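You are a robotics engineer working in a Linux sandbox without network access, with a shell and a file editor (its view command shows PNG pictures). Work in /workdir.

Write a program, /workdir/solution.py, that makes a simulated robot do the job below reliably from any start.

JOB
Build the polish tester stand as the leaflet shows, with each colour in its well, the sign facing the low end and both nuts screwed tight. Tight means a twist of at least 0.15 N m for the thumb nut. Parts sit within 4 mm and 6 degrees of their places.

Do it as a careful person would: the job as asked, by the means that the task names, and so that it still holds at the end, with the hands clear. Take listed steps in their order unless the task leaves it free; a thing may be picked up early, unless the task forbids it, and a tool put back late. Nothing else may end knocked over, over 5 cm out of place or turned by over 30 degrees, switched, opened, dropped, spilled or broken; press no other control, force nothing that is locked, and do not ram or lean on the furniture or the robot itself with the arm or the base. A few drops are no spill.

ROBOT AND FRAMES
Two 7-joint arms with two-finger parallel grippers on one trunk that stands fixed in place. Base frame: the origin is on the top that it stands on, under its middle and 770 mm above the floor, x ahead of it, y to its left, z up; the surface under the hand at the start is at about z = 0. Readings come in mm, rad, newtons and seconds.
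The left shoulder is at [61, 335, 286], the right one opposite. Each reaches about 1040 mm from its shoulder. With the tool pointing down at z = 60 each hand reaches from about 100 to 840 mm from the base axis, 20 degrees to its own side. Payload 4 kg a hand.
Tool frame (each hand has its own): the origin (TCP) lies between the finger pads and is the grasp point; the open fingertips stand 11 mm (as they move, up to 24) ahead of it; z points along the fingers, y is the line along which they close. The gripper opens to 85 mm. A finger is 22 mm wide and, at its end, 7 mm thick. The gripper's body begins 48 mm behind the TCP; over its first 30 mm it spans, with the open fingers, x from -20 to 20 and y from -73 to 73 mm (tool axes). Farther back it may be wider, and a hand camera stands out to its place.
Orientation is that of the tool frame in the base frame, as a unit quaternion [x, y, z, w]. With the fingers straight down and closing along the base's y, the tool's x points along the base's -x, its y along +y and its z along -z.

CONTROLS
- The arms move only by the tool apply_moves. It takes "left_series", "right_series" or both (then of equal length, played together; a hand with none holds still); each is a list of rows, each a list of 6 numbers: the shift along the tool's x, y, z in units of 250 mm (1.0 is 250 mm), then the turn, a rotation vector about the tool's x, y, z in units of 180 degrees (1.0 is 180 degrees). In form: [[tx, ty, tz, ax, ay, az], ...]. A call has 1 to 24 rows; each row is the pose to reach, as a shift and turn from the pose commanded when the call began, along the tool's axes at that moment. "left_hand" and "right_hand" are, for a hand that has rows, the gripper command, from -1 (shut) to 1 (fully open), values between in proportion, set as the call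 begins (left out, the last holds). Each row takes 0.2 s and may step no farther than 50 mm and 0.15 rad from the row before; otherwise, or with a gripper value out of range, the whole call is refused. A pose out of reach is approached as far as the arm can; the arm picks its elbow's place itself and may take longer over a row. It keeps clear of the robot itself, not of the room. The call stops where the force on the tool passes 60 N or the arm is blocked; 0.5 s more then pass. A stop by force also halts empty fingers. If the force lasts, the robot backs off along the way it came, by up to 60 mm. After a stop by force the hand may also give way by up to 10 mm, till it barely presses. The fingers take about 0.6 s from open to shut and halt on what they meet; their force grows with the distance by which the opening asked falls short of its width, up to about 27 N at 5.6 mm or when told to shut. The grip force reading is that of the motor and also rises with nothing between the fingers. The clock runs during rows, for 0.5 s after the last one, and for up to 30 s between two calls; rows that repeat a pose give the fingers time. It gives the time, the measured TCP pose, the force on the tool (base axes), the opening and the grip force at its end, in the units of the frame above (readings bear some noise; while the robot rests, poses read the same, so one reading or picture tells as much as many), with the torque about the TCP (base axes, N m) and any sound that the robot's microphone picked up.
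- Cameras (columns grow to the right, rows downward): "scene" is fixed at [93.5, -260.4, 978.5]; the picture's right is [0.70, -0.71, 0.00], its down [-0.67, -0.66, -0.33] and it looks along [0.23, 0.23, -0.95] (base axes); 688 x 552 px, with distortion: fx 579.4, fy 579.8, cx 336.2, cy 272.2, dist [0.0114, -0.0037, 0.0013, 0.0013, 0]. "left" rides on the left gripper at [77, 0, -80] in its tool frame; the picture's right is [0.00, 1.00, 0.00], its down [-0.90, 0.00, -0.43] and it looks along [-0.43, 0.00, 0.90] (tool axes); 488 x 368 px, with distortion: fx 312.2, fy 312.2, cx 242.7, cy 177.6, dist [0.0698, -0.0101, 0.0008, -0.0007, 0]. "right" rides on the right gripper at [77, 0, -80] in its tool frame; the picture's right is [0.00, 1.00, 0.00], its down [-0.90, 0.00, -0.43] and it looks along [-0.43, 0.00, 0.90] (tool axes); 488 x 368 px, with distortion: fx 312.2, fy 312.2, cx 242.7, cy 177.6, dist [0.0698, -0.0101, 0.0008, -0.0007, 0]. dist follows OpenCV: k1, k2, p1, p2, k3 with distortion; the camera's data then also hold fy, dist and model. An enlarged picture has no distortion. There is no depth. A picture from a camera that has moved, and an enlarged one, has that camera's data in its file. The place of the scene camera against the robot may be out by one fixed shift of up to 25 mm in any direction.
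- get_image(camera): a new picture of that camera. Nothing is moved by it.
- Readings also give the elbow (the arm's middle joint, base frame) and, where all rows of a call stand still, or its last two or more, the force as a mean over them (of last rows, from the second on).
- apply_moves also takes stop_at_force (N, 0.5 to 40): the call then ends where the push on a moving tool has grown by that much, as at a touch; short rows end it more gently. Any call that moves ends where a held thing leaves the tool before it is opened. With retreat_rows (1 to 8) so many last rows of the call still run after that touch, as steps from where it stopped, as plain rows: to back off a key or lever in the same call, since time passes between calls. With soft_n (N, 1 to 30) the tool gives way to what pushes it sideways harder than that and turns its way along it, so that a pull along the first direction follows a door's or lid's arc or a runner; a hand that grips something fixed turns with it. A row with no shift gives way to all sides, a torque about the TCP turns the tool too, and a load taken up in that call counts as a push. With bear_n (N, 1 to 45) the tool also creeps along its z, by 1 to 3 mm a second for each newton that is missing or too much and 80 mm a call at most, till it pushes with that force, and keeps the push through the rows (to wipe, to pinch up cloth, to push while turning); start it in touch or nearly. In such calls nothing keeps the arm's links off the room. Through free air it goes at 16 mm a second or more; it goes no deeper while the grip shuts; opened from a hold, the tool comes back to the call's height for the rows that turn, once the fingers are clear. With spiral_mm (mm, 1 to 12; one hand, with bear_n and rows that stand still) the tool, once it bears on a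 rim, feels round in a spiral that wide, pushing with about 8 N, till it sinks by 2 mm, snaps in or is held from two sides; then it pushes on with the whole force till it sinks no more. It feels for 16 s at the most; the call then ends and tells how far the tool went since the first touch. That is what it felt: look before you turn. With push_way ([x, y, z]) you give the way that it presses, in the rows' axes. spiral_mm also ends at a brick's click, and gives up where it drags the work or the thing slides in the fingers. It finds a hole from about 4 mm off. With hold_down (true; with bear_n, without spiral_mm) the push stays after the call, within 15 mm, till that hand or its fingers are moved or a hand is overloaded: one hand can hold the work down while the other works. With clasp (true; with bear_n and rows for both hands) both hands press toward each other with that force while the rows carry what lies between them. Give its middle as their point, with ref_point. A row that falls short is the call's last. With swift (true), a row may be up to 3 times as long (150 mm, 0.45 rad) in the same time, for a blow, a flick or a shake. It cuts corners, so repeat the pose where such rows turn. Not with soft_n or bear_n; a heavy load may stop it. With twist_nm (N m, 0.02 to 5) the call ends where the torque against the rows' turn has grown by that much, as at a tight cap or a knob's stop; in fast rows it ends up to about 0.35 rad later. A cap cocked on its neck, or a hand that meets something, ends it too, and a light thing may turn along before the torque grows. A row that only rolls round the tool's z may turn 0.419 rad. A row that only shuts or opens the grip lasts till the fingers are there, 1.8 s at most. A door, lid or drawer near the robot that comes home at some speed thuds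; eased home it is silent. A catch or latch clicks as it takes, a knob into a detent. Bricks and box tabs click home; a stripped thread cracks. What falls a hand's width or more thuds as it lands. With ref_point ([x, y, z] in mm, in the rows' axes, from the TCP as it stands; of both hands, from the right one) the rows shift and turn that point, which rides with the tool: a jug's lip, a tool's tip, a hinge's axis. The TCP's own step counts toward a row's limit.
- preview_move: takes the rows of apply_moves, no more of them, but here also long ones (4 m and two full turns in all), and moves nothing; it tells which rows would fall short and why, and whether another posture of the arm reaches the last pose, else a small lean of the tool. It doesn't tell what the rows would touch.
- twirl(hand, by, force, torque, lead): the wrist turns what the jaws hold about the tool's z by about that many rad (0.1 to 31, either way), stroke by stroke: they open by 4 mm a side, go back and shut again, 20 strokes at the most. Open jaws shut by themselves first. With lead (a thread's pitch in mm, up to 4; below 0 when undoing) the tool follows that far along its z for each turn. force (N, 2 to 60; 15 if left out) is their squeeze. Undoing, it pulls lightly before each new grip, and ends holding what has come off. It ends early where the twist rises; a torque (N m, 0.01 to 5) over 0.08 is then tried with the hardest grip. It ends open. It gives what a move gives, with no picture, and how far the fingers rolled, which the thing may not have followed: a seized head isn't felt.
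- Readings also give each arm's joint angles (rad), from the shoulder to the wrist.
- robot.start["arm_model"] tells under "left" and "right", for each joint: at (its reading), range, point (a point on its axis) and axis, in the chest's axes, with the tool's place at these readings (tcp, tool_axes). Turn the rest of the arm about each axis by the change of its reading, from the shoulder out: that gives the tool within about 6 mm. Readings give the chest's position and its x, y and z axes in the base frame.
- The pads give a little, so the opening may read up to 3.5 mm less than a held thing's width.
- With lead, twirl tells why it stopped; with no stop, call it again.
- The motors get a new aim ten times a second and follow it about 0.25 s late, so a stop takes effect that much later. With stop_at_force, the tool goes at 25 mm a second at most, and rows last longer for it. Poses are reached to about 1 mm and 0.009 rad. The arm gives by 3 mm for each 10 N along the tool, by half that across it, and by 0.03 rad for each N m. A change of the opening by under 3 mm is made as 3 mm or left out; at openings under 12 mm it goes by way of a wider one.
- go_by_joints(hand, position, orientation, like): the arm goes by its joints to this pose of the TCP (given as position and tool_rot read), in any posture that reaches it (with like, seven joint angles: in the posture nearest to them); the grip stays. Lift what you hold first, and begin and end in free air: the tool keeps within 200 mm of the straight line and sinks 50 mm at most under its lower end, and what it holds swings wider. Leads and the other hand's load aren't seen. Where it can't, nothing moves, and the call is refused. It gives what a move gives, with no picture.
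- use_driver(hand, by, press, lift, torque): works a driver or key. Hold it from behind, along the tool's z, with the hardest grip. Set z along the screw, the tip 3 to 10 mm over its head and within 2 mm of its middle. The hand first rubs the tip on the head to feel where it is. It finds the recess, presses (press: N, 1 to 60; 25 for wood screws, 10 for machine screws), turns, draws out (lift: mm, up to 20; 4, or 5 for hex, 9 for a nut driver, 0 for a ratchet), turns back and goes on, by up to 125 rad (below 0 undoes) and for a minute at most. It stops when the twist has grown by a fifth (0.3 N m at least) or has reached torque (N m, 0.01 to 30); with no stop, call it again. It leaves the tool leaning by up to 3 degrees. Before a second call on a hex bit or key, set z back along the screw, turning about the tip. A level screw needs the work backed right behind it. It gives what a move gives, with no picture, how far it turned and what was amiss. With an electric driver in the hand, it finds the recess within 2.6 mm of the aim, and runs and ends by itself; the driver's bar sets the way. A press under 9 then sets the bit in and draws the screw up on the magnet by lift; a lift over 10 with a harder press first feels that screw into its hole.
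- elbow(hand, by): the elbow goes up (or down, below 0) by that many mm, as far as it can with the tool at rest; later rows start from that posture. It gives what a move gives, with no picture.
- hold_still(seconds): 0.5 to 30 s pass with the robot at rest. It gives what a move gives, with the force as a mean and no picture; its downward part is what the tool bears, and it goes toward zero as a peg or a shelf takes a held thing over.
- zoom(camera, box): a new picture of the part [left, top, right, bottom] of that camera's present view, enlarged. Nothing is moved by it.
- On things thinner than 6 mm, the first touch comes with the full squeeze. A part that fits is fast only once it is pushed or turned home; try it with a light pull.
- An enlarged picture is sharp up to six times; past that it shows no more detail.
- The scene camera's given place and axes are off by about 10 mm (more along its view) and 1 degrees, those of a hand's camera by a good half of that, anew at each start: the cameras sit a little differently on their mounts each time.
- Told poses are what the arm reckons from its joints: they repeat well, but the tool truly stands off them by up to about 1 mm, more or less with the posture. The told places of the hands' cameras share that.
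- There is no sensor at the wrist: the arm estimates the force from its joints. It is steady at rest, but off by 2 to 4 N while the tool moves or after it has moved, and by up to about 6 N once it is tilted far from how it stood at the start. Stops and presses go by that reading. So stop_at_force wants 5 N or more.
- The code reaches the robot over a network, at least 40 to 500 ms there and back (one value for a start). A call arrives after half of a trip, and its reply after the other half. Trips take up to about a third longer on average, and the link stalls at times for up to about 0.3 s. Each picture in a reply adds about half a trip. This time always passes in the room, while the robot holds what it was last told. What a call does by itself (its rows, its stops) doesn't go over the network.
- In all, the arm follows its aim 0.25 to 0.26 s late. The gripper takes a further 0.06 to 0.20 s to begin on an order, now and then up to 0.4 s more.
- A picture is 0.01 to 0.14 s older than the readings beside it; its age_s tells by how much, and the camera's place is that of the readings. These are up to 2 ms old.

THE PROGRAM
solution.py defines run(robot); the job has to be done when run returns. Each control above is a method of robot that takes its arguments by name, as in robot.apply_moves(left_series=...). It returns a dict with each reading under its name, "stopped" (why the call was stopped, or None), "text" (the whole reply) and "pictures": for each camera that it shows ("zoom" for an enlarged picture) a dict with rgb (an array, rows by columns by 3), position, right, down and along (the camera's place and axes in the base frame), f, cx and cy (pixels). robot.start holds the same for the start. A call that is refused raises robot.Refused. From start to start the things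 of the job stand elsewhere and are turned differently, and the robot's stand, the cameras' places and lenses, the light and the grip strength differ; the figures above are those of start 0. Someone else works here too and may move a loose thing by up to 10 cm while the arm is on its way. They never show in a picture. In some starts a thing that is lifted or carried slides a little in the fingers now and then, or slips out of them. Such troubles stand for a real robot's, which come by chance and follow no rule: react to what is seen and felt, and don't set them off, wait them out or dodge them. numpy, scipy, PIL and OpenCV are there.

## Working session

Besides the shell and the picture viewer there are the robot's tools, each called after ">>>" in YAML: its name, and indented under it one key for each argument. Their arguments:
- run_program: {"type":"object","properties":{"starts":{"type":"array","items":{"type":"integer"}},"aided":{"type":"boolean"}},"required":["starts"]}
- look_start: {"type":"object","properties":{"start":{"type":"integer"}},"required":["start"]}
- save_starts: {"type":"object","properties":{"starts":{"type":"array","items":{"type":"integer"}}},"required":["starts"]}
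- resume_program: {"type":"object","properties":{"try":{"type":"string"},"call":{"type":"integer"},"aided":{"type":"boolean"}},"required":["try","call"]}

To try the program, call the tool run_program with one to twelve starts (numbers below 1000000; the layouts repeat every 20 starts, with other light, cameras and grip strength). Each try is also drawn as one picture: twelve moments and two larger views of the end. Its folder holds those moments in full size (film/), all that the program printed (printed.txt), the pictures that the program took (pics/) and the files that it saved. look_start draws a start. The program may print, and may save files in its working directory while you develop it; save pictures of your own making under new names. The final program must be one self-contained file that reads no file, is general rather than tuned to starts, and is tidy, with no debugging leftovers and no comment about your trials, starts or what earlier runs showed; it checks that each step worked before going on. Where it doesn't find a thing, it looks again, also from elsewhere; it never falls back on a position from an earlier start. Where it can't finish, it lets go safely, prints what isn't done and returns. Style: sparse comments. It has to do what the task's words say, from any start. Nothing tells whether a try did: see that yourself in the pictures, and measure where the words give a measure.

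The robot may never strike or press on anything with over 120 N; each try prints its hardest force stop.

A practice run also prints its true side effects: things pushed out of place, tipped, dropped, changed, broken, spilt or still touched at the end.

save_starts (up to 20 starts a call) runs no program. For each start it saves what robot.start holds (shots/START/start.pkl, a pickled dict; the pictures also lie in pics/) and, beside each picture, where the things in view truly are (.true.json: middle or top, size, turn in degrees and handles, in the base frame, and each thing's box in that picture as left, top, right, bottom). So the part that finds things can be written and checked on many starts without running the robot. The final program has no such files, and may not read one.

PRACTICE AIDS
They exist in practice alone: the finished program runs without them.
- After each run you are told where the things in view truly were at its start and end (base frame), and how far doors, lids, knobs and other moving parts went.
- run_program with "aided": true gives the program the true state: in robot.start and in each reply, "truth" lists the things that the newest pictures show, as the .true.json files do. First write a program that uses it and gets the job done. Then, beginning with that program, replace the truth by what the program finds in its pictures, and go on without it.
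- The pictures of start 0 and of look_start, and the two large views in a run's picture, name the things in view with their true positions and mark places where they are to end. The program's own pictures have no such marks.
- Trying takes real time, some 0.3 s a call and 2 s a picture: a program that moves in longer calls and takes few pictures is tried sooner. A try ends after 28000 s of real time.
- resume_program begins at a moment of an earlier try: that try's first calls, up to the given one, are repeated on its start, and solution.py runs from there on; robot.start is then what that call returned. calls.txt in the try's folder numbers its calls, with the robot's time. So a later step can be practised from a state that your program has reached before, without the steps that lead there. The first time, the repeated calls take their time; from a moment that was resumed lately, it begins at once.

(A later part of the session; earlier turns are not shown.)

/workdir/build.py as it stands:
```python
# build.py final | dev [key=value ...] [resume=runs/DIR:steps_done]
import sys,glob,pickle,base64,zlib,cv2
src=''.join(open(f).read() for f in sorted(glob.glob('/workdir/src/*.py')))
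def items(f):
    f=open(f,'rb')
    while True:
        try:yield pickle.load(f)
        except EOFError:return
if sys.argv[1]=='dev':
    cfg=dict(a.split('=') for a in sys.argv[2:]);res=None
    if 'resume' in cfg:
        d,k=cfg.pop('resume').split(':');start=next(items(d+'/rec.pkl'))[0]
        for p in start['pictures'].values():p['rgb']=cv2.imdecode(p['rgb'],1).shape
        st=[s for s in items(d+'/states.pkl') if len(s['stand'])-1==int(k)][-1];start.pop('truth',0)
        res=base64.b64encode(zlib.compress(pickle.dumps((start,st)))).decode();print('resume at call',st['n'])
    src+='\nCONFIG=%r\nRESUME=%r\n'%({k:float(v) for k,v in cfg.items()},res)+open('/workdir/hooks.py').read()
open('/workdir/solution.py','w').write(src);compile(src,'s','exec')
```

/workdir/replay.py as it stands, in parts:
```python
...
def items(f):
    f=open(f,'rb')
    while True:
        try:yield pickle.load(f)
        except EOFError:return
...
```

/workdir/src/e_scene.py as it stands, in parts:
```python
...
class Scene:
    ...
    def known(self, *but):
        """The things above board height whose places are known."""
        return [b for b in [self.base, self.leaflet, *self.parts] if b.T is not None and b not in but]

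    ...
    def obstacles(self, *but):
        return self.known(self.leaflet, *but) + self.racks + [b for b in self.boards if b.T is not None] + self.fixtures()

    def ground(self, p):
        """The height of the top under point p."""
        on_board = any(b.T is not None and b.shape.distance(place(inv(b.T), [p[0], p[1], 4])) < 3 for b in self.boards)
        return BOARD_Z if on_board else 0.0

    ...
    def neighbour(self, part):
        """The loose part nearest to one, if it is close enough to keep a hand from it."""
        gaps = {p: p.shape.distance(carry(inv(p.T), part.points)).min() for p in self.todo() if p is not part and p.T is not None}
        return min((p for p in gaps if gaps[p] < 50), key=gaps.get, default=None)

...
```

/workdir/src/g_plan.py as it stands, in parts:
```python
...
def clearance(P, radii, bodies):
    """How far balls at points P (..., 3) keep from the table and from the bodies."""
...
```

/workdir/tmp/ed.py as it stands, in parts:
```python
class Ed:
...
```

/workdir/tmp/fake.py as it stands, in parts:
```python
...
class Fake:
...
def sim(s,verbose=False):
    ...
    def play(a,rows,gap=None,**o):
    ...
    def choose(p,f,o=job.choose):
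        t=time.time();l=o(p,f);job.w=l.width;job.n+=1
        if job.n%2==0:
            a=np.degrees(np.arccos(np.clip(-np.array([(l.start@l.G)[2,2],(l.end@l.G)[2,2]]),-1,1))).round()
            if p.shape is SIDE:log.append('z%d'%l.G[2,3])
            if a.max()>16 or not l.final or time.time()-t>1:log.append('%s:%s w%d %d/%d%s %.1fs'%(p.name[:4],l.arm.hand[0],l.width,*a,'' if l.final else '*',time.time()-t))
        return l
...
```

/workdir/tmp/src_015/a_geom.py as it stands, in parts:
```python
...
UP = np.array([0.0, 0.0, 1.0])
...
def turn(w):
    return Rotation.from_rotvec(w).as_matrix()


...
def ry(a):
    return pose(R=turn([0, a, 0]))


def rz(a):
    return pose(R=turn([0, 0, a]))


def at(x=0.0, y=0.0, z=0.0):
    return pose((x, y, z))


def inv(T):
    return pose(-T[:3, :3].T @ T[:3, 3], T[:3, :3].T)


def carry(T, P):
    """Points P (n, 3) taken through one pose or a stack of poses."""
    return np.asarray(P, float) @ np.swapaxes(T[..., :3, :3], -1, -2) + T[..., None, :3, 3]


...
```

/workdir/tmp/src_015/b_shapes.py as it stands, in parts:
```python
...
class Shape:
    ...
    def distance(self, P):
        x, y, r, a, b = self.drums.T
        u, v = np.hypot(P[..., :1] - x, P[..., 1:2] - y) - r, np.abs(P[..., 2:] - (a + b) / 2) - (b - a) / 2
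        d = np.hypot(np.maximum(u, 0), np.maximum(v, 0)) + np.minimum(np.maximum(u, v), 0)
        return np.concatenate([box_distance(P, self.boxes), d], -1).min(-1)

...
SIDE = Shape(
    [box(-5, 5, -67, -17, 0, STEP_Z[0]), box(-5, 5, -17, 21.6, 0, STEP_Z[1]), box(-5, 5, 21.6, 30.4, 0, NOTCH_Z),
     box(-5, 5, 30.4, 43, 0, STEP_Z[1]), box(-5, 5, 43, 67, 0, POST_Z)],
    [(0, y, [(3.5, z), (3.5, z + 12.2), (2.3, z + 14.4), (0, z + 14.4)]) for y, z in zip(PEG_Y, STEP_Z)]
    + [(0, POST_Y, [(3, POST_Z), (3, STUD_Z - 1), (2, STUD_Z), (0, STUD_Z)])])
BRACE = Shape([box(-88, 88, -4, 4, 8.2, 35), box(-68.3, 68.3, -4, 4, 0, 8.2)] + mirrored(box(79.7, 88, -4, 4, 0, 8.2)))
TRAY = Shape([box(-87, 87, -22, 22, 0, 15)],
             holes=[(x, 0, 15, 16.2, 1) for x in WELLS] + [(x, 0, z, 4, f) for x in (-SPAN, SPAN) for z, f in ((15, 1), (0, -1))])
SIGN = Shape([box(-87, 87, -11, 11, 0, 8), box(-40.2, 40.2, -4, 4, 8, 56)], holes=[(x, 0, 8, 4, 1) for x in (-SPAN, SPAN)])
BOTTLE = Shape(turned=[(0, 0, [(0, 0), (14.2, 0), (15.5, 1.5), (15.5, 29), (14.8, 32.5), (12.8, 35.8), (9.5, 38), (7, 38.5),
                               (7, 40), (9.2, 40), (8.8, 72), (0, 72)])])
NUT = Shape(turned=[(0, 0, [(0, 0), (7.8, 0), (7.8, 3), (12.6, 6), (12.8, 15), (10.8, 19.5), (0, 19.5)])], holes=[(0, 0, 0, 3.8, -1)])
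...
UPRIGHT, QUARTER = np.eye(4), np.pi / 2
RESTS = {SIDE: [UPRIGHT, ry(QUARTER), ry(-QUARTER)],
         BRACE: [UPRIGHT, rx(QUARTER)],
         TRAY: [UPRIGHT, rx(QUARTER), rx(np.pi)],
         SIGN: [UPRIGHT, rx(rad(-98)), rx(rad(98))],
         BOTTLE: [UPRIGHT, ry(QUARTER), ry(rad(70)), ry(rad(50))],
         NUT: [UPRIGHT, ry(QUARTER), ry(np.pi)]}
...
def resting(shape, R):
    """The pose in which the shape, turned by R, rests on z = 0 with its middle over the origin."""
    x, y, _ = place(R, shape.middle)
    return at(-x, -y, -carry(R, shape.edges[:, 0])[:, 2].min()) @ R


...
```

View /workdir/tmp/a.png

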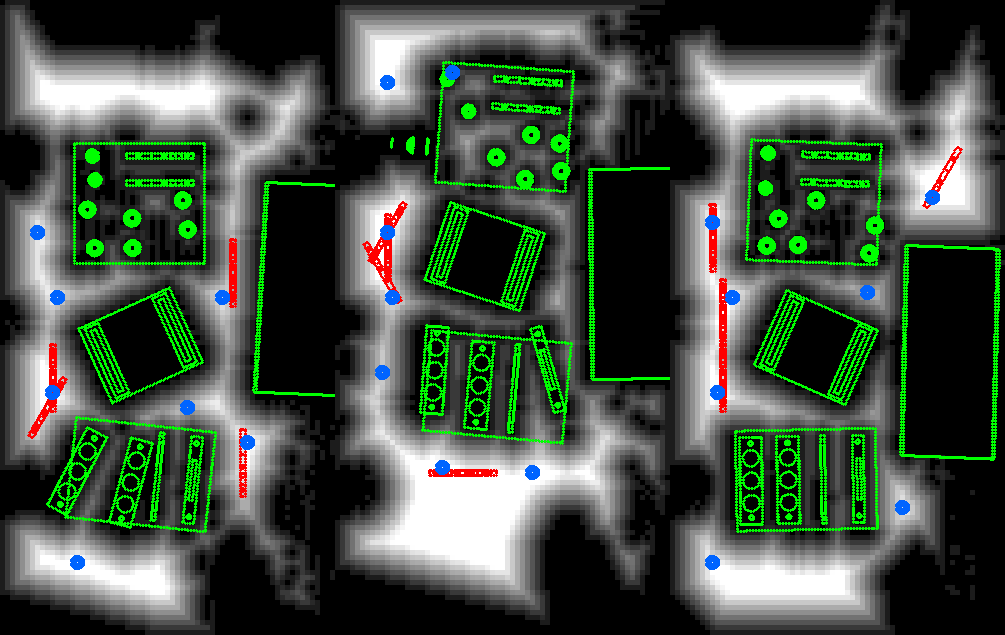

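```bash
cd /workdir; cat > tmp/t63.py <<'E'
# random flat poses of parts in all layouts: is there a plan?
exec(open('/workdir/tmp/fake.py').read().split("    def play(a,rows")[0]+'''
    rng=np.random.default_rng(s);out=[]
    for shape,rests,done in ((SIDE,(1,2),1),(TRAY,(1,2),3),(SIGN,(1,2),11),(BOTTLE,(1,),5),(NUT,(1,2),12),(BRACE,(1,),2)):
        for p in sc.order[:done]:
            if p not in sc.stand:p.T0=p.T;p.T=sc.base.T@p.slot;sc.stand.append(p)
        for p in sc.order[done:]:
            if p in sc.stand:sc.stand.remove(p);p.T=p.T0
        part=sc.order[done];keep=part.T;res=''
        while len(res)<6:
            xy=rng.uniform((180,-450),(560,400));part.T=at(*xy,sc.ground(xy))@rz(rng.uniform(0,7))@resting(shape,RESTS[shape][rng.choice(rests)])
            if min(b.shape.distance(carry(inv(b.T),part.points+UP)).min() for b in sc.obstacles(part))<0.5:continue
            t=time.time()
            try:l=job.choose(part,True);res+='F' if l.final else '+'
            except Setback:res+='n' if sc.neighbour(part) else '-'
            if time.time()-t>4:res+='(%.0f)'%(time.time()-t)
        part.T=keep;out.append(part.name[-5:]+' '+res)
    print(s,out)
for s in map(int,sys.argv[1:]):sim(s)
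''')
E
(OMP_NUM_THREADS=1 python3 tmp/t63.py 0 1 2 3 4 & OMP_NUM_THREADS=1 python3 tmp/t63.py 5 6 7 8 9; wait) 2>&1 | tail -20
```

```text
5 ['side ++++F+', 'tray nnn--n', 'sign ++F+++', 'ester FF-FFF', 'nut ++++++', 'brace ---nnn']
6 ['side n++++n', 'tray nnnnnn', 'sign +F++++', 'ester ++-F+F', 'nut +-+-+-', 'brace n---n-']
7 ['side ++-+-+', 'tray --n--n', 'sign ++++++', 'ester -+F+++', 'nut ++++++', 'brace -n--n-']
8 ['side +nF+++', 'tray ---n--', 'sign ++++++', 'ester ++n+-F', 'nut +++++-', 'brace nnnn--']
9 ['side -++nn-', 'tray n---nn', 'sign +F++++', 'ester +F++++', 'nut +++++-', 'brace --nn--']
0 ['side F+++++', 'tray ---n-n', 'sign ++FF+F', 'ester F+F+FF', 'nut +++-++', 'brace -n--n-']
1 ['side Fn++++', 'tray nn-n-n', 'sign +++++F', 'ester -FFFF+', 'nut +++-++', 'brace n---nn']
2 ['side +++++n', 'tray -n---n', 'sign ++++FF', 'ester ++F+FF', 'nut ++++++', 'brace n-nn--']
3 ['side +n+n+-', 'tray nn---n', 'sign FFFFFF', 'ester F-++++', 'nut +++-++', 'brace -nn-nn']
4 ['side ++n+++', 'tray ---n-n', 'sign FFF+++', 'ester +F+-+n', 'nut ++++++', 'brace n-n--n']
```

```bash
cd /workdir; time (OMP_NUM_THREADS=1 python3 tmp/fake.py 0 1 2 3 4 5 6 7 8 9 > tmp/f1.txt 2>&1 & OMP_NUM_THREADS=1 python3 tmp/fake.py 10 11 12 13 14 15 16 17 18 19 > tmp/f2.txt 2>&1; wait); cat tmp/f1.txt tmp/f2.txt | cut -c1-330
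```

```text
0 t=562 cpu=27 parks=20 z134 | z127 | blue:l w18 0/0* 1.8s | blue:l w18 30/60 0.1s | nut:l w25 45/45* 2.6s | nut:l w25 45/45* 1.3s {}
1 t=552 cpu=18 parks=18 z134 | z127 | nut:l w25 15/15* 1.2s | nut:r w25 15/15* 1.0s {}
2 t=463 cpu=11 parks=13 z134 | z141 {}
3 t=494 cpu=19 parks=11 z134 | z127 | oran:l w31 0/0* 1.4s | FAIL orange tester Setback("the spot isn't free") | nut:r w25 15/15* 1.1s | nut:r w25 15/15* 1.2s {}
4 t=513 cpu=18 parks=8 z134 | z127 | oran:l w18 15/15* 1.6s | FAIL orange tester Setback("the spot isn't free") | nut:r w25 15/15* 1.2s | nut:r w25 15/15* 1.1s {}
5 t=487 cpu=15 parks=12 z134 | z127 | oran:r w18 21/30 0.1s | gree:l w18 0/0* 1.5s | FAIL green tester Setback("the spot isn't free") {}
6 t=610 cpu=23 parks=25 z134 | z127 | sign:r w80 8/8* 0.7s | sign:l w80 38/60 0.0s | nut:l w25 15/15* 1.2s | nut:r w25 15/15* 1.0s {}
7 t=480 cpu=10 parks=11 z134 | z127 {}
8 t=537 cpu=16 parks=26 z134 | z127 {}
9 t=549 cpu=18 parks=23 z134 | z127 | nut:l w25 15/15* 1.0s | nut:l w25 30/30* 1.2s {'side hit': -16}
10 t=473 cpu=12 parks=12 z134 | z127 {}
11 t=567 cpu=20 parks=21 z134 | z127 | nut:r w25 15/15* 1.5s | nut:r w25 15/15* 1.5s {'side hit': -35}
12 t=476 cpu=11 parks=13 z134 | z127 {}
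13 t=542 cpu=22 parks=13 z134 | z127 | nut:r w25 45/45* 2.3s | nut:l w25 45/45* 1.7s {}
14 t=546 cpu=17 parks=15 z134 | z127 | nut:l w25 15/15* 0.8s | nut:r w25 15/15* 1.2s {}
15 t=562 cpu=22 parks=19 z134 | z127 | nut:l w25 30/30* 2.3s | nut:r w25 15/15* 1.6s {}
16 t=489 cpu=12 parks=10 z134 | z127 | red :l w18 11/60 0.2s {}
17 t=518 cpu=19 parks=13 z134 | z141 | oran:l w18 0/0* 1.7s | FAIL orange tester Setback("the spot isn't free") | nut:l w25 45/45* 1.7s | nut:l w25 30/60* 0.7s {}
18 t=536 cpu=18 parks=13 z134 | z127 | gree:r w18 15/75* 1.0s | FAIL green tester Setback("the spot isn't free") | nut:r w25 15/15* 1.0s | nut:r w25 15/15* 1.0s {'side hit': -8}
19 t=564 cpu=30 parks=15 z134 | z127 | purp:r w31 0/0* 4.0s | purp:r w18 45/45* 2.7s | nut:r w25 15/15* 1.2s {}
real	3m8.784s
user	5m56.180s
sys	0m2.340s
```

```bash
cd /workdir; python3 - <<'E'
exec(open('tmp/ed.py').read())
with Ed('src/b_shapes.py') as r:
    r('''ROUND, PLATES =''','''# The ways in which it may be set down to be taken anew.
STANCES = {shape: rests if shape in (SIDE, SIGN) else [UPRIGHT, ry(QUARTER)] for shape, rests in RESTS.items()}
ROUND, PLATES =''')
    r('''    def forget(self):''','''    def gap_to(self, P):
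        return self.shape.distance(carry(inv(self.T), P)).min()

    def forget(self):''')
with Ed('src/e_scene.py') as r:
    r("RESTS[part.shape][:3 if part.shape in (SIDE, SIGN) else 2]","STANCES[part.shape]")
    r("p.shape.distance(carry(inv(p.T), part.points)).min() for p","p.gap_to(part.points) for p")
with Ed('src/h_job.py') as r:
    r("clearance(carry(T, part.shape.skin), 0, scene.known(part)) < 5","min(b.gap_to(carry(T, part.shape.skin)) for b in scene.known(part)) < 5")
with Ed('src/g_plan.py') as r:
    r("BRACE: [((x, 0, 22), Y, 8, [13], abs(x) / 80) for x in (0, -16, 16)],","BRACE: [((x, 0, 22), Y, 8, [13], abs(x) / 80) for x in (0, -16, 16)] + [((x, 0, 17.5), UP, 35, [1.5, -3], 1) for x in (-25, 25)],")
    r("TRAY: [((x, 0, 7.5), Y, 44, [5, 2], abs(x) / 60) for x in (0, -22, 22)],","TRAY: [((x, 0, 7.5), Y, 44, [5, 2], abs(x) / 60) for x in (0, -22, 22)] + [((x, 0, 7.5), UP, 15, [0], 1) for x in (-22, 22)],")
    r("z = turn(y * a) @ -UP","z = turn(y * a) @ (Y if axis is UP else -UP)")
E
python3 tmp/tg.py; (OMP_NUM_THREADS=1 python3 tmp/t63.py 0 1 2 3 4 & OMP_NUM_THREADS=1 python3 tmp/t63.py 5 6 7 8 9; wait) 2>&1 | tail -20
```

```text
side 262 Counter({np.int64(24): 158, np.int64(10): 104})
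brace 218 Counter({np.int64(35): 132, np.int64(8): 86})
tray 276 Counter({np.int64(44): 196, np.int64(15): 80})
sign 114 Counter({np.float64(80.4): 90, np.float64(8.0): 24})
polish tester 168 Counter({np.int64(31): 96, np.int64(18): 72})
nut 144 Counter({np.float64(25.5): 144})
5 ['side ++++F+', 'tray ++++++', 'sign ++F+++', 'ester FF-FFF', 'nut ++++++', 'brace +-+(4)']
6 ['side n++++n', 'tray +n++n+', 'sign +F++++', 'ester ++-F+F', 'nut +-+-+-', 'brace ++++n-']
7 ['side ++-+-+', 'tray ++++++', 'sign ++++++', 'ester -+F+++', 'nut ++++++', 'brace -+(5)-']
8 ['side +nF+++', 'tray ++++++', 'sign ++++++', 'ester ++n+-F', 'nut +++++-', 'brace ++(4)n']
9 ['side -++nn-', 'tray +++-++', 'sign +F++++', 'ester +F++++', 'nut +++++-', 'brace -+++++']
0 ['side F+++++', 'tray ++++++', 'sign ++FF+F', 'ester F+F+FF', 'nut +++-++', 'brace +n++++']
1 ['side Fn++++', 'tray ++++++', 'sign +++++F', 'ester -FFFF+', 'nut +++-++', 'brace ++--++']
2 ['side +++++n', 'tray ++++++', 'sign ++++FF', 'ester ++F+FF', 'nut ++++++', 'brace n+++++(5)']
3 ['side +n+n+-', 'tray ++-+++', 'sign FFFFFF', 'ester F-++++', 'nut +++-++', 'brace +(5)+(5)']
4 ['side ++n+++', 'tray ++++++', 'sign FFF+++', 'ester +F+-+n', 'nut ++++++', 'brace +++-++']
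```

```bash
cd /workdir; sed -e "s/except Setback:res+=.*/except Setback:res+='-';print(s,part.name,part.middle.round(),part.T[:3,2].round(1),[(b.name or [k for k,v in globals().items() if v is b.shape][:1],round(b.gap_to(part.points))) for b in sc.obstacles(part) if b.gap_to(part.points)<45],plan(job.arms,shape,part.T,sc.spots_for(part),[],sc.obstacles(part),job.whim) is not None)/" -e 's/(TRAY,(1,2),3),(SIGN,(1,2),11),/(TRAY,(1,2),3),(SIGN,(1,2),11),/' -e 's/    print(s,out)//' tmp/t63.py > tmp/t64.py; (OMP_NUM_THREADS=1 python3 tmp/t64.py 0 1 3 4 & OMP_NUM_THREADS=1 python3 tmp/t64.py 5 6 7 9; wait) 2>&1 | sort -k2 | tail -50
```

```text
5 brace [ 355. -410.    4.] [ 0.1 -1.   0. ] [(['CLUTTER'], 15)] False
0 brace [ 482. -168.    4.] [1.  0.1 0. ] [('base', 45), ('red tester', 15), ('purple tester', 32), ('board', 12), ('leaflet', 42)] False
7 brace [ 524. -362.    4.] [ 0.6 -0.8  0. ] [('board', 30)] False
7 brace [ 541. -414.    4.] [-0.5  0.9  0. ] [(['CLUTTER'], 32)] False
9 brace [ 542. -287.    4.] [1. 0. 0.] [('leaflet', 22)] False
1 brace [209. 343.   4.] [ 0.4 -0.9  0. ] [(['SHOULDER_POST'], 9), (['CLUTTER'], 15)] False
1 brace [462. 376.   4.] [ 0.1 -1.   0. ] [(['CLUTTER'], 10)] False
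4 brace [525. 329.   4.] [-0.3 -0.9  0. ] [(['CLUTTER'], 6)] False
6 brace [538. 188.   4.] [0.7 0.8 0. ] [('leaflet', 34), (['WALL'], 35)] False
6 brace [557.  53.   4.] [-1. -0.  0.] [] False
0 nut [ 431. -378.   10.] [-0. -0. -1.] [([], 18), ('board', 5)] False
1 nut [ 492. -164.   13.] [ 0.1 -1.   0. ] [('base', 13), ('tray', 42), ('side', 28)] False
6 nut [ 530. -118.   13.] [0.9 0.5 0. ] [('leaflet', 44)] False
6 nut [ 534. -175.   10.] [-0. -0. -1.] [] False
3 nut [190. 300.  10.] [ 0.  0. -1.] [(['CLUTTER'], 20)] False
6 nut [510. -36.  13.] [0.8 0.6 0. ] [('leaflet', 23)] False
9 nut [554. -49.  13.] [1.  0.1 0. ] [('leaflet', 26)] False
4 red tester [ 365. -389.   24.] [0.8 0.6 0. ] [('yellow tester', 26), ('purple tester', 13), ('nut', 22), ([], 2), ('board', 0)] False
3 red tester [ 461. -159.   16.] [-0.1 -1.   0. ] [('base', 1), ('tray', 29), ('side', 21), ('brace', 28)] False
5 red tester [ 540. -394.   16.] [1.  0.1 0. ] [(['CLUTTER'], 38)] False
4 red tester [269. 341.  16.] [0.9 0.4 0. ] [(['CLUTTER'], 15)] False
1 red tester [480. -23.  16.] [-0.  1.  0.] [('base', 4), ('tray', 33), ('side', 22)] False
6 red tester [487. -95.  16.] [-0.2  1.   0. ] [('leaflet', 2)] False
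7 red tester [542.  42.  16.] [-0.2 -1.   0. ] [('leaflet', 6)] False
9 side [ 186. -284.   13.] [-0. -1.  0.] [('base', 8), ('yellow tester', 36), ('blue tester', 4), ('side', 26), ('board', 0), (['SHOULDER_POST'], 4)] False
7 side [ 472. -393.    5.] [-1.  -0.2  0. ] [('board', 35), (['CLUTTER'], 34)] False
7 side [ 534. -416.    5.] [-1. -0.  0.] [(['CLUTTER'], 19)] False
9 side [ 551. -197.    5.] [-0.3  0.9  0. ] [('leaflet', 12), (['WALL'], 44)] False
3 side [182. 221.   5.] [0.9 0.5 0. ] [(['SHOULDER_POST'], 36), (['CLUTTER'], 20)] False
3 side [213. 224.   5.] [1.  0.1 0. ] [('board', 32), (['SHOULDER_POST'], 27), (['CLUTTER'], 33)] False
3 side [233. 226.   5.] [0.9 0.4 0. ] [('tray', 15), ('board', 7), (['CLUTTER'], 19)] False
1 side [260. 319.   5.] [-1.  -0.1  0. ] [('tray', 16), ('brace', 16), ('board', 2), (['CLUTTER'], 11)] False
9 side [385. 342.   5.] [ 1.  -0.1  0. ] [('tray', 34), ('brace', 30), ('board', 17), (['CLUTTER'], 9)] False
9 side [452. 328.   5.] [-1.   0.3  0. ] [(['CLUTTER'], 15)] False
4 side [468. 195.  13.] [-0.4 -0.9  0. ] [('sign', 3), ('board', 0), ('leaflet', 41)] False
6 side [521. 243.   5.] [ 1.  -0.1  0. ] [('sign', 14), ('board', 38), (['CLUTTER'], 39), ('leaflet', 12)] False
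6 side [555.  88.   5.] [ 0. -1.  0.] [('sign', 23), ('leaflet', 4), (['WALL'], 28)] False
9 tray [ 535. -346.   22.] [ 0.6 -0.8  0. ] [('leaflet', 5)] False
3 tray [202. 299.  22.] [-0.2  1.   0. ] [(['SHOULDER_POST'], 15), (['CLUTTER'], 12)] False
6 tray [530. 154.   8.] [-0. -0. -1.] [('sign', 43), ('leaflet', 17)] False
6 tray [542. 176.   8.] [ 0.  0. -1.] [('sign', 14), ('leaflet', 4), (['WALL'], 19)] False
```

```bash
cd /workdir; time (OMP_NUM_THREADS=1 python3 tmp/fake.py 0 3 4 5 6 13 > tmp/f1.txt 2>&1 & OMP_NUM_THREADS=1 python3 tmp/fake.py 16 17 18 19 9 > tmp/f2.txt 2>&1; wait); cat tmp/f1.txt tmp/f2.txt | cut -c1-330; python3 build.py dev steps=99 setbacks=14 minutes=85
```

```text
0 t=562 cpu=23 parks=20 z134 | z127 | blue:l w18 0/0* 1.4s | blue:l w18 30/60 0.1s | nut:l w25 45/45* 2.3s | nut:l w25 45/45* 1.2s {}
3 t=532 cpu=18 parks=11 z134 | z127 | oran:l w31 0/0* 1.5s | oran:l w18 45/45 0.1s | nut:r w25 15/15* 1.2s | nut:r w25 15/15* 1.2s {}
4 t=560 cpu=17 parks=11 z134 | z127 | oran:l w18 15/15* 1.5s | oran:r w18 45/45 0.0s | nut:r w25 15/15* 1.0s | nut:r w25 15/15* 1.0s {}
5 t=529 cpu=12 parks=10 z134 | z127 | oran:r w18 21/30 0.1s | gree:l w18 0/0* 1.3s | gree:r w18 45/45 0.1s {}
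6 t=610 cpu=21 parks=25 z134 | z127 | sign:r w80 8/8* 0.6s | sign:l w80 38/60 0.0s | nut:l w25 15/15* 1.1s | nut:r w25 15/15* 1.0s {}
13 t=542 cpu=20 parks=13 z134 | z127 | nut:r w25 45/45* 2.2s | nut:l w25 45/45* 1.7s {}
16 t=489 cpu=11 parks=10 z134 | z127 | red :l w18 11/60 0.2s {}
17 t=583 cpu=20 parks=16 z134 | z141 | oran:l w18 0/0* 1.6s | oran:l w18 45/45 0.1s | nut:l w25 45/45* 1.6s | nut:l w25 30/60* 0.6s {}
18 t=572 cpu=17 parks=13 z134 | z127 | gree:r w18 15/75* 0.8s | nut:r w25 15/15* 0.9s | nut:r w25 15/15* 1.2s {'side hit': -8}
19 t=564 cpu=28 parks=15 z134 | z127 | purp:r w31 0/0* 3.9s | purp:r w18 45/45* 2.3s | nut:r w25 15/15* 1.0s {}
9 t=549 cpu=19 parks=23 z134 | z127 | nut:l w25 15/15* 1.1s | nut:l w25 30/30* 1.2s {'side hit': -16}
real	1m55.452s
user	3m29.673s
sys	0m1.726s
```

>>> run_program:
  starts: [80,66,77,79]
  aided: true

```text
start 80: the program ran to its end; ended at 1319 s after 648 calls; force stops 0; side effects: none; picture: runs/016_start80/film.png
truly, at the start (base frame, mm): tester stand base middle [332.0, 13.0, 14.0], turned -18.0 degrees; stepped side middle [355.0, -280.0, 93.0], turned -90.0 degrees; well tray middle [172.0, 240.0, 16.0], turned 81.0 degrees; stepped side middle [355.0, -335.0, 93.0], turned -90.0 degrees; well tray middle [254.0, 316.0, 16.0], turned 90.0 degrees; notched brace middle [323.0, 262.0, 26.0], turned -93.0 degrees; header sign middle [410.0, 230.0, 36.0], turned 84.0 degrees; red polish tester middle [438.0, -193.0, 44.0], turned 4.0 degrees; orange polish tester middle [311.0, -237.0, 44.0], turned -126.0 degrees; yellow polish tester middle [286.0, -164.0, 44.0], turned 73.0 degrees; green polish tester middle [340.0, -173.0, 44.0], turned -16.0 degrees; blue polish tester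 middle [126.0, -155.0, 15.0], turned -92.0 degrees; purple polish tester middle [412.0, -137.0, 44.0], turned 107.0 degrees; thumb nut middle [210.0, -218.0, 18.0], turned 171.0 degrees; thumb nut middle [219.0, -399.0, 10.0], turned 108.0 degrees; polish board middle [315.0, -240.0, 10.0], turned -90.0 degrees
truly, at the end (base frame, mm): tester stand base middle [332.0, 13.0, 14.0], turned -18.0 degrees; stepped side middle [261.0, 36.0, 99.0], turned -18.0 degrees; well tray middle [317.0, -27.0, 56.0], turned -18.0 degrees; stepped side middle [401.0, -10.0, 99.0], turned -18.0 degrees; well tray middle [334.0, 21.0, 90.0], turned -18.0 degrees; notched brace middle [339.0, 38.0, 64.0], turned -18.0 degrees; header sign middle [349.0, 65.0, 192.0], turned -18.0 degrees; red polish tester middle [274.0, -12.0, 88.0], turned -42.0 degrees; orange polish tester middle [317.0, -27.0, 88.0], turned -175.0 degrees; yellow polish tester middle [360.0, -42.0, 88.0], turned -51.0 degrees; green polish tester middle [291.0, 34.0, 122.0], turned 40.0 degrees; blue polish tester middle [333.0, 22.0, 122.0], turned 26.0 degrees; purple polish tester middle [375.0, 7.0, 122.0], turned 12.0 degrees; thumb nut middle [279.0, 88.0, 182.0], turned -43.0 degrees; thumb nut middle [418.0, 42.0, 182.0], turned -104.0 degrees; polish board middle [315.0, -240.0, 10.0], turned -90.0 degrees
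nut: it lies otherwise than it seemed
nut: it doesn't look as expected

start 66: the program ran to its end; ended at 1297 s after 637 calls; force stops 1, the hardest at 60 N; side effects: none; picture: runs/016_start66/film.png
truly, at the start (base frame, mm): tester stand base middle [212.0, -126.0, 14.0], turned 150.0 degrees; stepped side middle [305.0, -430.0, 93.0], turned -90.0 degrees; well tray middle [125.0, 155.0, 16.0], turned 71.0 degrees; stepped side middle [305.0, -485.0, 93.0], turned -90.0 degrees; well tray middle [218.0, 113.0, 16.0], turned -90.0 degrees; notched brace middle [288.0, 114.0, 26.0], turned -90.0 degrees; header sign middle [434.0, 123.0, 8.0], turned -94.0 degrees; red polish tester middle [311.0, -287.0, 44.0], turned -155.0 degrees; orange polish tester middle [154.0, -334.0, 44.0], turned 2.0 degrees; yellow polish tester middle [374.0, -353.0, 44.0], turned -157.0 degrees; green polish tester middle [249.0, -290.0, 44.0], turned -50.0 degrees; blue polish tester middle [286.0, -387.0, 44.0], turned -159.0 degrees; purple polish tester middle [220.0, -384.0, 44.0], turned -178.0 degrees; thumb nut middle [170.0, -425.0, 18.0], turned -90.0 degrees; thumb nut middle [164.0, -504.0, 18.0], turned -134.0 degrees; leaflet middle [547.0, -51.0, 133.0], turned -95.0 degrees
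truly, at the end (base frame, mm): tester stand base middle [211.0, -126.0, 14.0], turned 151.0 degrees; stepped side middle [275.0, -163.0, 99.0], turned 151.0 degrees; well tray middle [206.0, -136.0, 90.0], turned -29.0 degrees; stepped side middle [146.0, -91.0, 99.0], turned 151.0 degrees; well tray middle [231.0, -90.0, 56.0], turned 151.0 degrees; notched brace middle [198.0, -150.0, 64.0], turned -29.0 degrees; header sign middle [183.0, -174.0, 192.0], turned 151.0 degrees; red polish tester middle [271.0, -111.0, 88.0], turned 85.0 degrees; orange polish tester middle [231.0, -91.0, 88.0], turned -103.0 degrees; yellow polish tester middle [192.0, -69.0, 88.0], turned 41.0 degrees; green polish tester middle [246.0, -159.0, 122.0], turned 175.0 degrees; blue polish tester middle [207.0, -136.0, 122.0], turned -127.0 degrees; purple polish tester middle [167.0, -114.0, 122.0], turned -72.0 degrees; thumb nut middle [248.0, -211.0, 182.0], turned 141.0 degrees; thumb nut middle [119.0, -139.0, 182.0], turned 77.0 degrees; stand parts board middle [254.0, 114.0, 10.0], turned -90.0 degrees
truly, parts that move: white drawer unit top drawer slides from 0 (shut) to 250 (open) mm: -0 at the start, -0 to -0 on the way, -0 at the end
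brace: it doesn't sit in its place
nut: the right arm stopped: stopped in row 7 (right hand): the force on the tool passed its limit at 60 N (the readings are from after the stop); the commanded pose is now the measured one

start 77: the program ran to its end; ended at 1622 s after 807 calls; force stops 0; side effects: none; picture: runs/016_start77/film.png
truly, at the start (base frame, mm): tester stand base middle [303.0, 31.0, 14.0], turned 162.0 degrees; stepped side middle [355.0, -280.0, 93.0], turned -90.0 degrees; well tray middle [183.0, 260.0, 16.0], turned -86.0 degrees; stepped side middle [355.0, -335.0, 93.0], turned -90.0 degrees; well tray middle [257.0, 265.0, 16.0], turned -86.0 degrees; notched brace middle [327.0, 271.0, 26.0], turned -86.0 degrees; header sign middle [420.0, 334.0, 36.0], turned -131.0 degrees; red polish tester middle [219.0, -222.0, 44.0], turned -72.0 degrees; orange polish tester middle [126.0, -200.0, 16.0], turned -93.0 degrees; yellow polish tester middle [319.0, -138.0, 44.0], turned -40.0 degrees; green polish tester middle [403.0, -220.0, 44.0], turned -180.0 degrees; blue polish tester middle [250.0, -157.0, 44.0], turned 44.0 degrees; purple polish tester middle [288.0, -238.0, 44.0], turned 128.0 degrees; thumb nut middle [220.0, -275.0, 18.0], turned -90.0 degrees; thumb nut middle [211.0, -396.0, 10.0], turned -120.0 degrees; leaflet middle [596.0, -27.0, 133.0], turned -89.0 degrees
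truly, at the end (base frame, mm): tester stand base middle [303.0, 30.0, 14.0], turned 162.0 degrees; stepped side middle [373.0, 7.0, 99.0], turned 162.0 degrees; well tray middle [301.0, 20.0, 90.0], turned -18.0 degrees; stepped side middle [233.0, 53.0, 99.0], turned 162.0 degrees; well tray middle [317.0, 70.0, 56.0], turned -18.0 degrees; notched brace middle [295.0, 5.0, 64.0], turned -18.0 degrees; header sign middle [285.0, -22.0, 192.0], turned 162.0 degrees; red polish tester middle [361.0, 56.0, 88.0], turned 149.0 degrees; orange polish tester middle [317.0, 69.0, 88.0], turned -168.0 degrees; yellow polish tester middle [275.0, 84.0, 88.0], turned 167.0 degrees; green polish tester middle [344.0, 6.0, 122.0], turned 27.0 degrees; blue polish tester middle [301.0, 20.0, 122.0], turned 42.0 degrees; purple polish tester middle [258.0, 33.0, 122.0], turned -145.0 degrees; thumb nut middle [356.0, -45.0, 182.0], turned -108.0 degrees; thumb nut middle [216.0, 1.0, 182.0], turned 131.0 degrees; hair roller middle [200.0, -604.0, 133.0], turned 180.0 degrees
brace: it slipped out of the fingers
nut: it lies otherwise than it seemed
brace: it doesn't sit in its place
brace: there is no way to take it
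brace: there is no way to take it
brace: there is no way to take it
brace: there is no way to take it
brace: there is no way to take it
brace: there is no way to take it
brace: there is no way to take it
brace: there is no way to take it
Stopped: too many attempts for the brace. Not fitted: brace.

start 79: the program ran to its end; ended at 1173 s after 650 calls; force stops 0; side effects: none; picture: runs/016_start79/film.png
truly, at the start (base frame, mm): tester stand base middle [285.0, -118.0, 14.0], turned -13.0 degrees; stepped side middle [295.0, -421.0, 93.0], turned -88.0 degrees; well tray middle [145.0, 119.0, 16.0], turned -93.0 degrees; stepped side middle [297.0, -476.0, 93.0], turned -88.0 degrees; well tray middle [219.0, 115.0, 16.0], turned -93.0 degrees; notched brace middle [289.0, 111.0, 26.0], turned -93.0 degrees; header sign middle [348.0, 154.0, 36.0], turned 80.0 degrees; red polish tester middle [282.0, -293.0, 44.0], turned 179.0 degrees; orange polish tester middle [158.0, -363.0, 44.0], turned -119.0 degrees; yellow polish tester middle [267.0, -365.0, 44.0], turned -171.0 degrees; green polish tester middle [313.0, -350.0, 44.0], turned -88.0 degrees; blue polish tester middle [233.0, -290.0, 44.0], turned -9.0 degrees; purple polish tester middle [424.0, -303.0, 15.0], turned -89.0 degrees; thumb nut middle [220.0, -340.0, 18.0], turned -151.0 degrees; thumb nut middle [179.0, -499.0, 18.0], turned 126.0 degrees; leaflet middle [556.0, -165.0, 133.0], turned -90.0 degrees
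truly, at the end (base frame, mm): tester stand base middle [285.0, -119.0, 14.0], turned -13.0 degrees; stepped side middle [213.0, -103.0, 99.0], turned -13.0 degrees; well tray middle [286.0, -112.0, 90.0], turned 167.0 degrees; stepped side middle [357.0, -136.0, 99.0], turned -13.0 degrees; well tray middle [275.0, -162.0, 56.0], turned -13.0 degrees; notched brace middle [291.0, -95.0, 64.0], turned -13.0 degrees; header sign middle [296.0, -66.0, 192.0], turned -13.0 degrees; red polish tester middle [231.0, -154.0, 88.0], turned 91.0 degrees; orange polish tester middle [277.0, -162.0, 88.0], turned -147.0 degrees; yellow polish tester middle [319.0, -173.0, 88.0], turned 74.0 degrees; green polish tester middle [242.0, -103.0, 122.0], turned -175.0 degrees; blue polish tester middle [287.0, -113.0, 122.0], turned -81.0 degrees; purple polish tester middle [329.0, -123.0, 122.0], turned 34.0 degrees; thumb nut middle [369.0, -83.0, 182.0], turned 106.0 degrees; thumb nut middle [225.0, -50.0, 182.0], turned -87.0 degrees; stand parts board middle [255.0, 113.0, 10.0], turned -93.0 degrees
purple tester: it met something on its way down
purple tester: it met something on its way down
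purple tester: it met something on its way down
```

```bash
cd /workdir; for s in 80 66 77 79; do echo "== $s"; grep -E "SETBACK|DROP|rediscover|VERIFY|END|reach|left the" runs/016_start$s/log.txt | cut -c1-220; done; grep -A32 "===== inspect" runs/016_start66/log.txt | cut -c1-250 | head -60
```

```text
== 80
[475 911s] SETBACK <run_path>.Setback: it lies otherwise than it seemed
[521 1013s] SETBACK <run_path>.Setback: it doesn't look as expected
[533 1041s] rediscover nut (array([363.3, 224.3,  15.7]), '(363.5 224.0 6.0 | -1.7 -1.0 4.0)') 16 s
[648 1319s] END real 3487 s
== 66
[111 244s] VERIFY FAILED brace
[111 244s] SETBACK <run_path>.Setback: it doesn't sit in its place
[386 755s] SETBACK <run_path>.Setback: the right arm stopped: stopped in row 7 (right hand): the force on the tool passed its limit at 60 N (the readings are from after the stop); the commanded pose is now the measured o
[637 1297s] END real 3490 s
== 77
[93 174s] apply_moves heard: thud / stopped in row 9 (right hand): the held thing left the tool; the commanded pose is now the measured one
[94 176s] SETBACK <run_path>.Slip: it slipped out of the fingers
[104 198s] rediscover brace (array([333. , 262.8,  37.5]), '(332.9 262.8 20.0 | -0.1 0.2 -82.1)') 14 s
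[490 918s] SETBACK <run_path>.Setback: it lies otherwise than it seemed
[643 1228s] VERIFY FAILED brace
[654 1257s] rediscover brace None 16 s
[672 1310s] rediscover brace None 12 s
[689 1358s] rediscover brace None 6 s
[702 1386s] rediscover brace (array([ 252.7, -550.2,   27.5]), '(250.4 -553.2 10.5 | -10.1 7.6 -1.1)') 5 s
[702 1386s] SETBACK <run_path>.Setback: there is no way to take it
[704 1394s] SETBACK <run_path>.Setback: there is no way to take it
[712 1403s] rediscover brace (array([ 237.7, -548.9,   26. ]), '(238.6 -550.5 8.6 | -5.1 -3.0 1.0)') 5 s
[712 1403s] SETBACK <run_path>.Setback: there is no way to take it
[720 1417s] rediscover brace (array([ 257.7, -553.5,   15. ]), '(258.7 -556.3 -2.2 | 5.1 -14.7 -178.4)') 6 s
[720 1417s] SETBACK <run_path>.Setback: there is no way to take it
[728 1432s] rediscover brace (array([ 258.2, -551. ,   22.6]), '(257.4 -554.0 5.4 | -9.7 2.5 -0.7)') 6 s
[728 1432s] SETBACK <run_path>.Setback: there is no way to take it
[736 1447s] rediscover brace (array([ 262.7, -554.7,    9.8]), '(262.5 -557.5 -7.5 | -9.0 0.6 0.1)') 5 s
[736 1447s] SETBACK <run_path>.Setback: there is no way to take it
[744 1462s] rediscover brace None 5 s
[756 1492s] rediscover brace None 15 s
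[769 1531s] rediscover brace (array([ 296. , -571.4,    9. ]), '(296.0 -554.7 3.9 | 73.0 -0.4 0.8)') 6 s
[769 1531s] SETBACK <run_path>.Setback: there is no way to take it
[777 1546s] rediscover brace (array([ 280.3, -567.1,   11. ]), '(280.3 -549.8 13.3 | 97.6 0.3 -0.3)') 5 s
[777 1546s] SETBACK <run_path>.Setback: there is no way to take it
[785 1562s] rediscover brace None 5 s
[804 1613s] rediscover brace (array([ 243.2, -674.4,   59.1]), '(257.2 -681.8 51.6 | -41.3 -50.1 20.8)') 6 s
[806 1622s] END real 4198 s
== 79
[321 557s] SETBACK <run_path>.Setback: it met something on its way down
[328 568s] SETBACK <run_path>.Setback: it met something on its way down
[335 576s] SETBACK <run_path>.Setback: it met something on its way down
[650 1173s] END real 3265 s
[626 1268s] ===== inspect
[627 1274s] park left [220.9 146.3 292.4] ()
[635 1288s] stand 0.82 (-0.3 -1.0 1.0 | -0.2 -0.1 -0.5) s[ 0.1 -0.1] s[ 0.  -0.1] t[0.1 0.6] t[0.  0.2]
[635 1288s] line_up True 0.81 [ 0.  0. -0.] ['0.76', '0.97', '0.75', '0.00']
[635 1288s] line_up True 0.73 [ 0.3  0.1 -0.3] ['0.68', '0.75', '0.75', '0.63']
[635 1288s] line_up True 0.74 [-0.1 -0.   0.6] ['0.64', '0.65', '0.78', '0.68']
[635 1288s] line_up True 0.78 [-0.3  0.3 -1.4] ['0.73', '0.56', '0.66', '0.72']
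[635 1288s] refit side 0.71 (0.9 0.2 1.3 | 0.2 -0.1 0.2) ['0.94', '0.75', '0.63', '0.63'] [None, None, None, '1.00']
[635 1288s] refit side 0.70 (0.1 -0.2 0.2 | 0.0 -0.0 0.1) ['0.72', '0.74', '0.78', '0.65'] [None, None, None, None]
[635 1288s] refit brace 0.64 (0.4 0.2 -0.7 | 0.0 0.1 -0.2) ['0.00', '0.61', '0.68', '0.71'] [None, None, None, '0.65']
[635 1288s] refit tray 0.81 (0.0 0.7 -0.0 | 0.3 -0.2 -0.1) ['0.97', '0.78', '0.77', '0.00'] ['0.86', None, None, None]
[635 1288s] refit tray 0.80 (0.0 0.4 -0.0 | 0.2 -0.0 0.1) ['0.97', '0.77', '0.78', '0.77'] ['0.86', '0.87', None, None]
[635 1288s] refit red tester 0.82 (0.6 -0.0 -0.2 | 0.5 -0.4 -0.0) ['0.77', '0.82', '0.90', '0.96'] ['0.29', '0.47', None, None]
[635 1288s] refit orange tester 0.77 (-0.1 0.7 -0.1 | -0.6 0.0 0.0) ['0.80', '0.79', '0.81', '0.00'] ['0.15', '0.35', None, None]
[635 1288s] refit yellow tester 0.80 (-0.4 1.8 0.3 | 0.5 0.1 0.0) ['0.84', '0.83', '0.82', '0.00'] ['0.31', None, '0.43', None]
[635 1288s] refit green tester 0.70 (-0.5 1.0 0.0 | 0.4 -0.7 -0.0) ['0.72', '0.75', '0.76', '0.67'] ['0.51', '0.73', '0.49', None]
[635 1288s] refit blue tester 0.80 (-0.4 1.1 0.1 | 0.7 -0.3 0.0) ['0.83', '0.84', '0.81', '0.88'] ['0.64', '0.67', '0.50', None]
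[635 1288s] refit purple tester 0.77 (-1.2 0.6 0.2 | 0.2 0.6 0.0) ['0.84', '0.79', '0.83', '0.29'] ['0.57', '0.84', '0.65', None]
[635 1288s] refit sign 0.77 (0.7 -0.6 0.6 | 0.1 0.1 -0.1) ['0.80', '0.74', '0.78', '0.86'] ['0.72', '0.73', '0.73', '0.95']
[635 1288s] refit nut 0.79 (0.5 -0.6 -0.9 | -0.0 0.7 0.0) ['0.74', '0.81', '0.82', '0.88'] ['0.90', '0.56', '0.43', '0.35']
[635 1288s] refit nut 0.76 (0.4 -0.7 -1.0 | 0.1 -0.7 -0.0) ['0.69', '0.82', '0.81', '0.80'] ['0.41', '0.34', '0.58', '0.78']
[637 1297s] END real 3490 s
```

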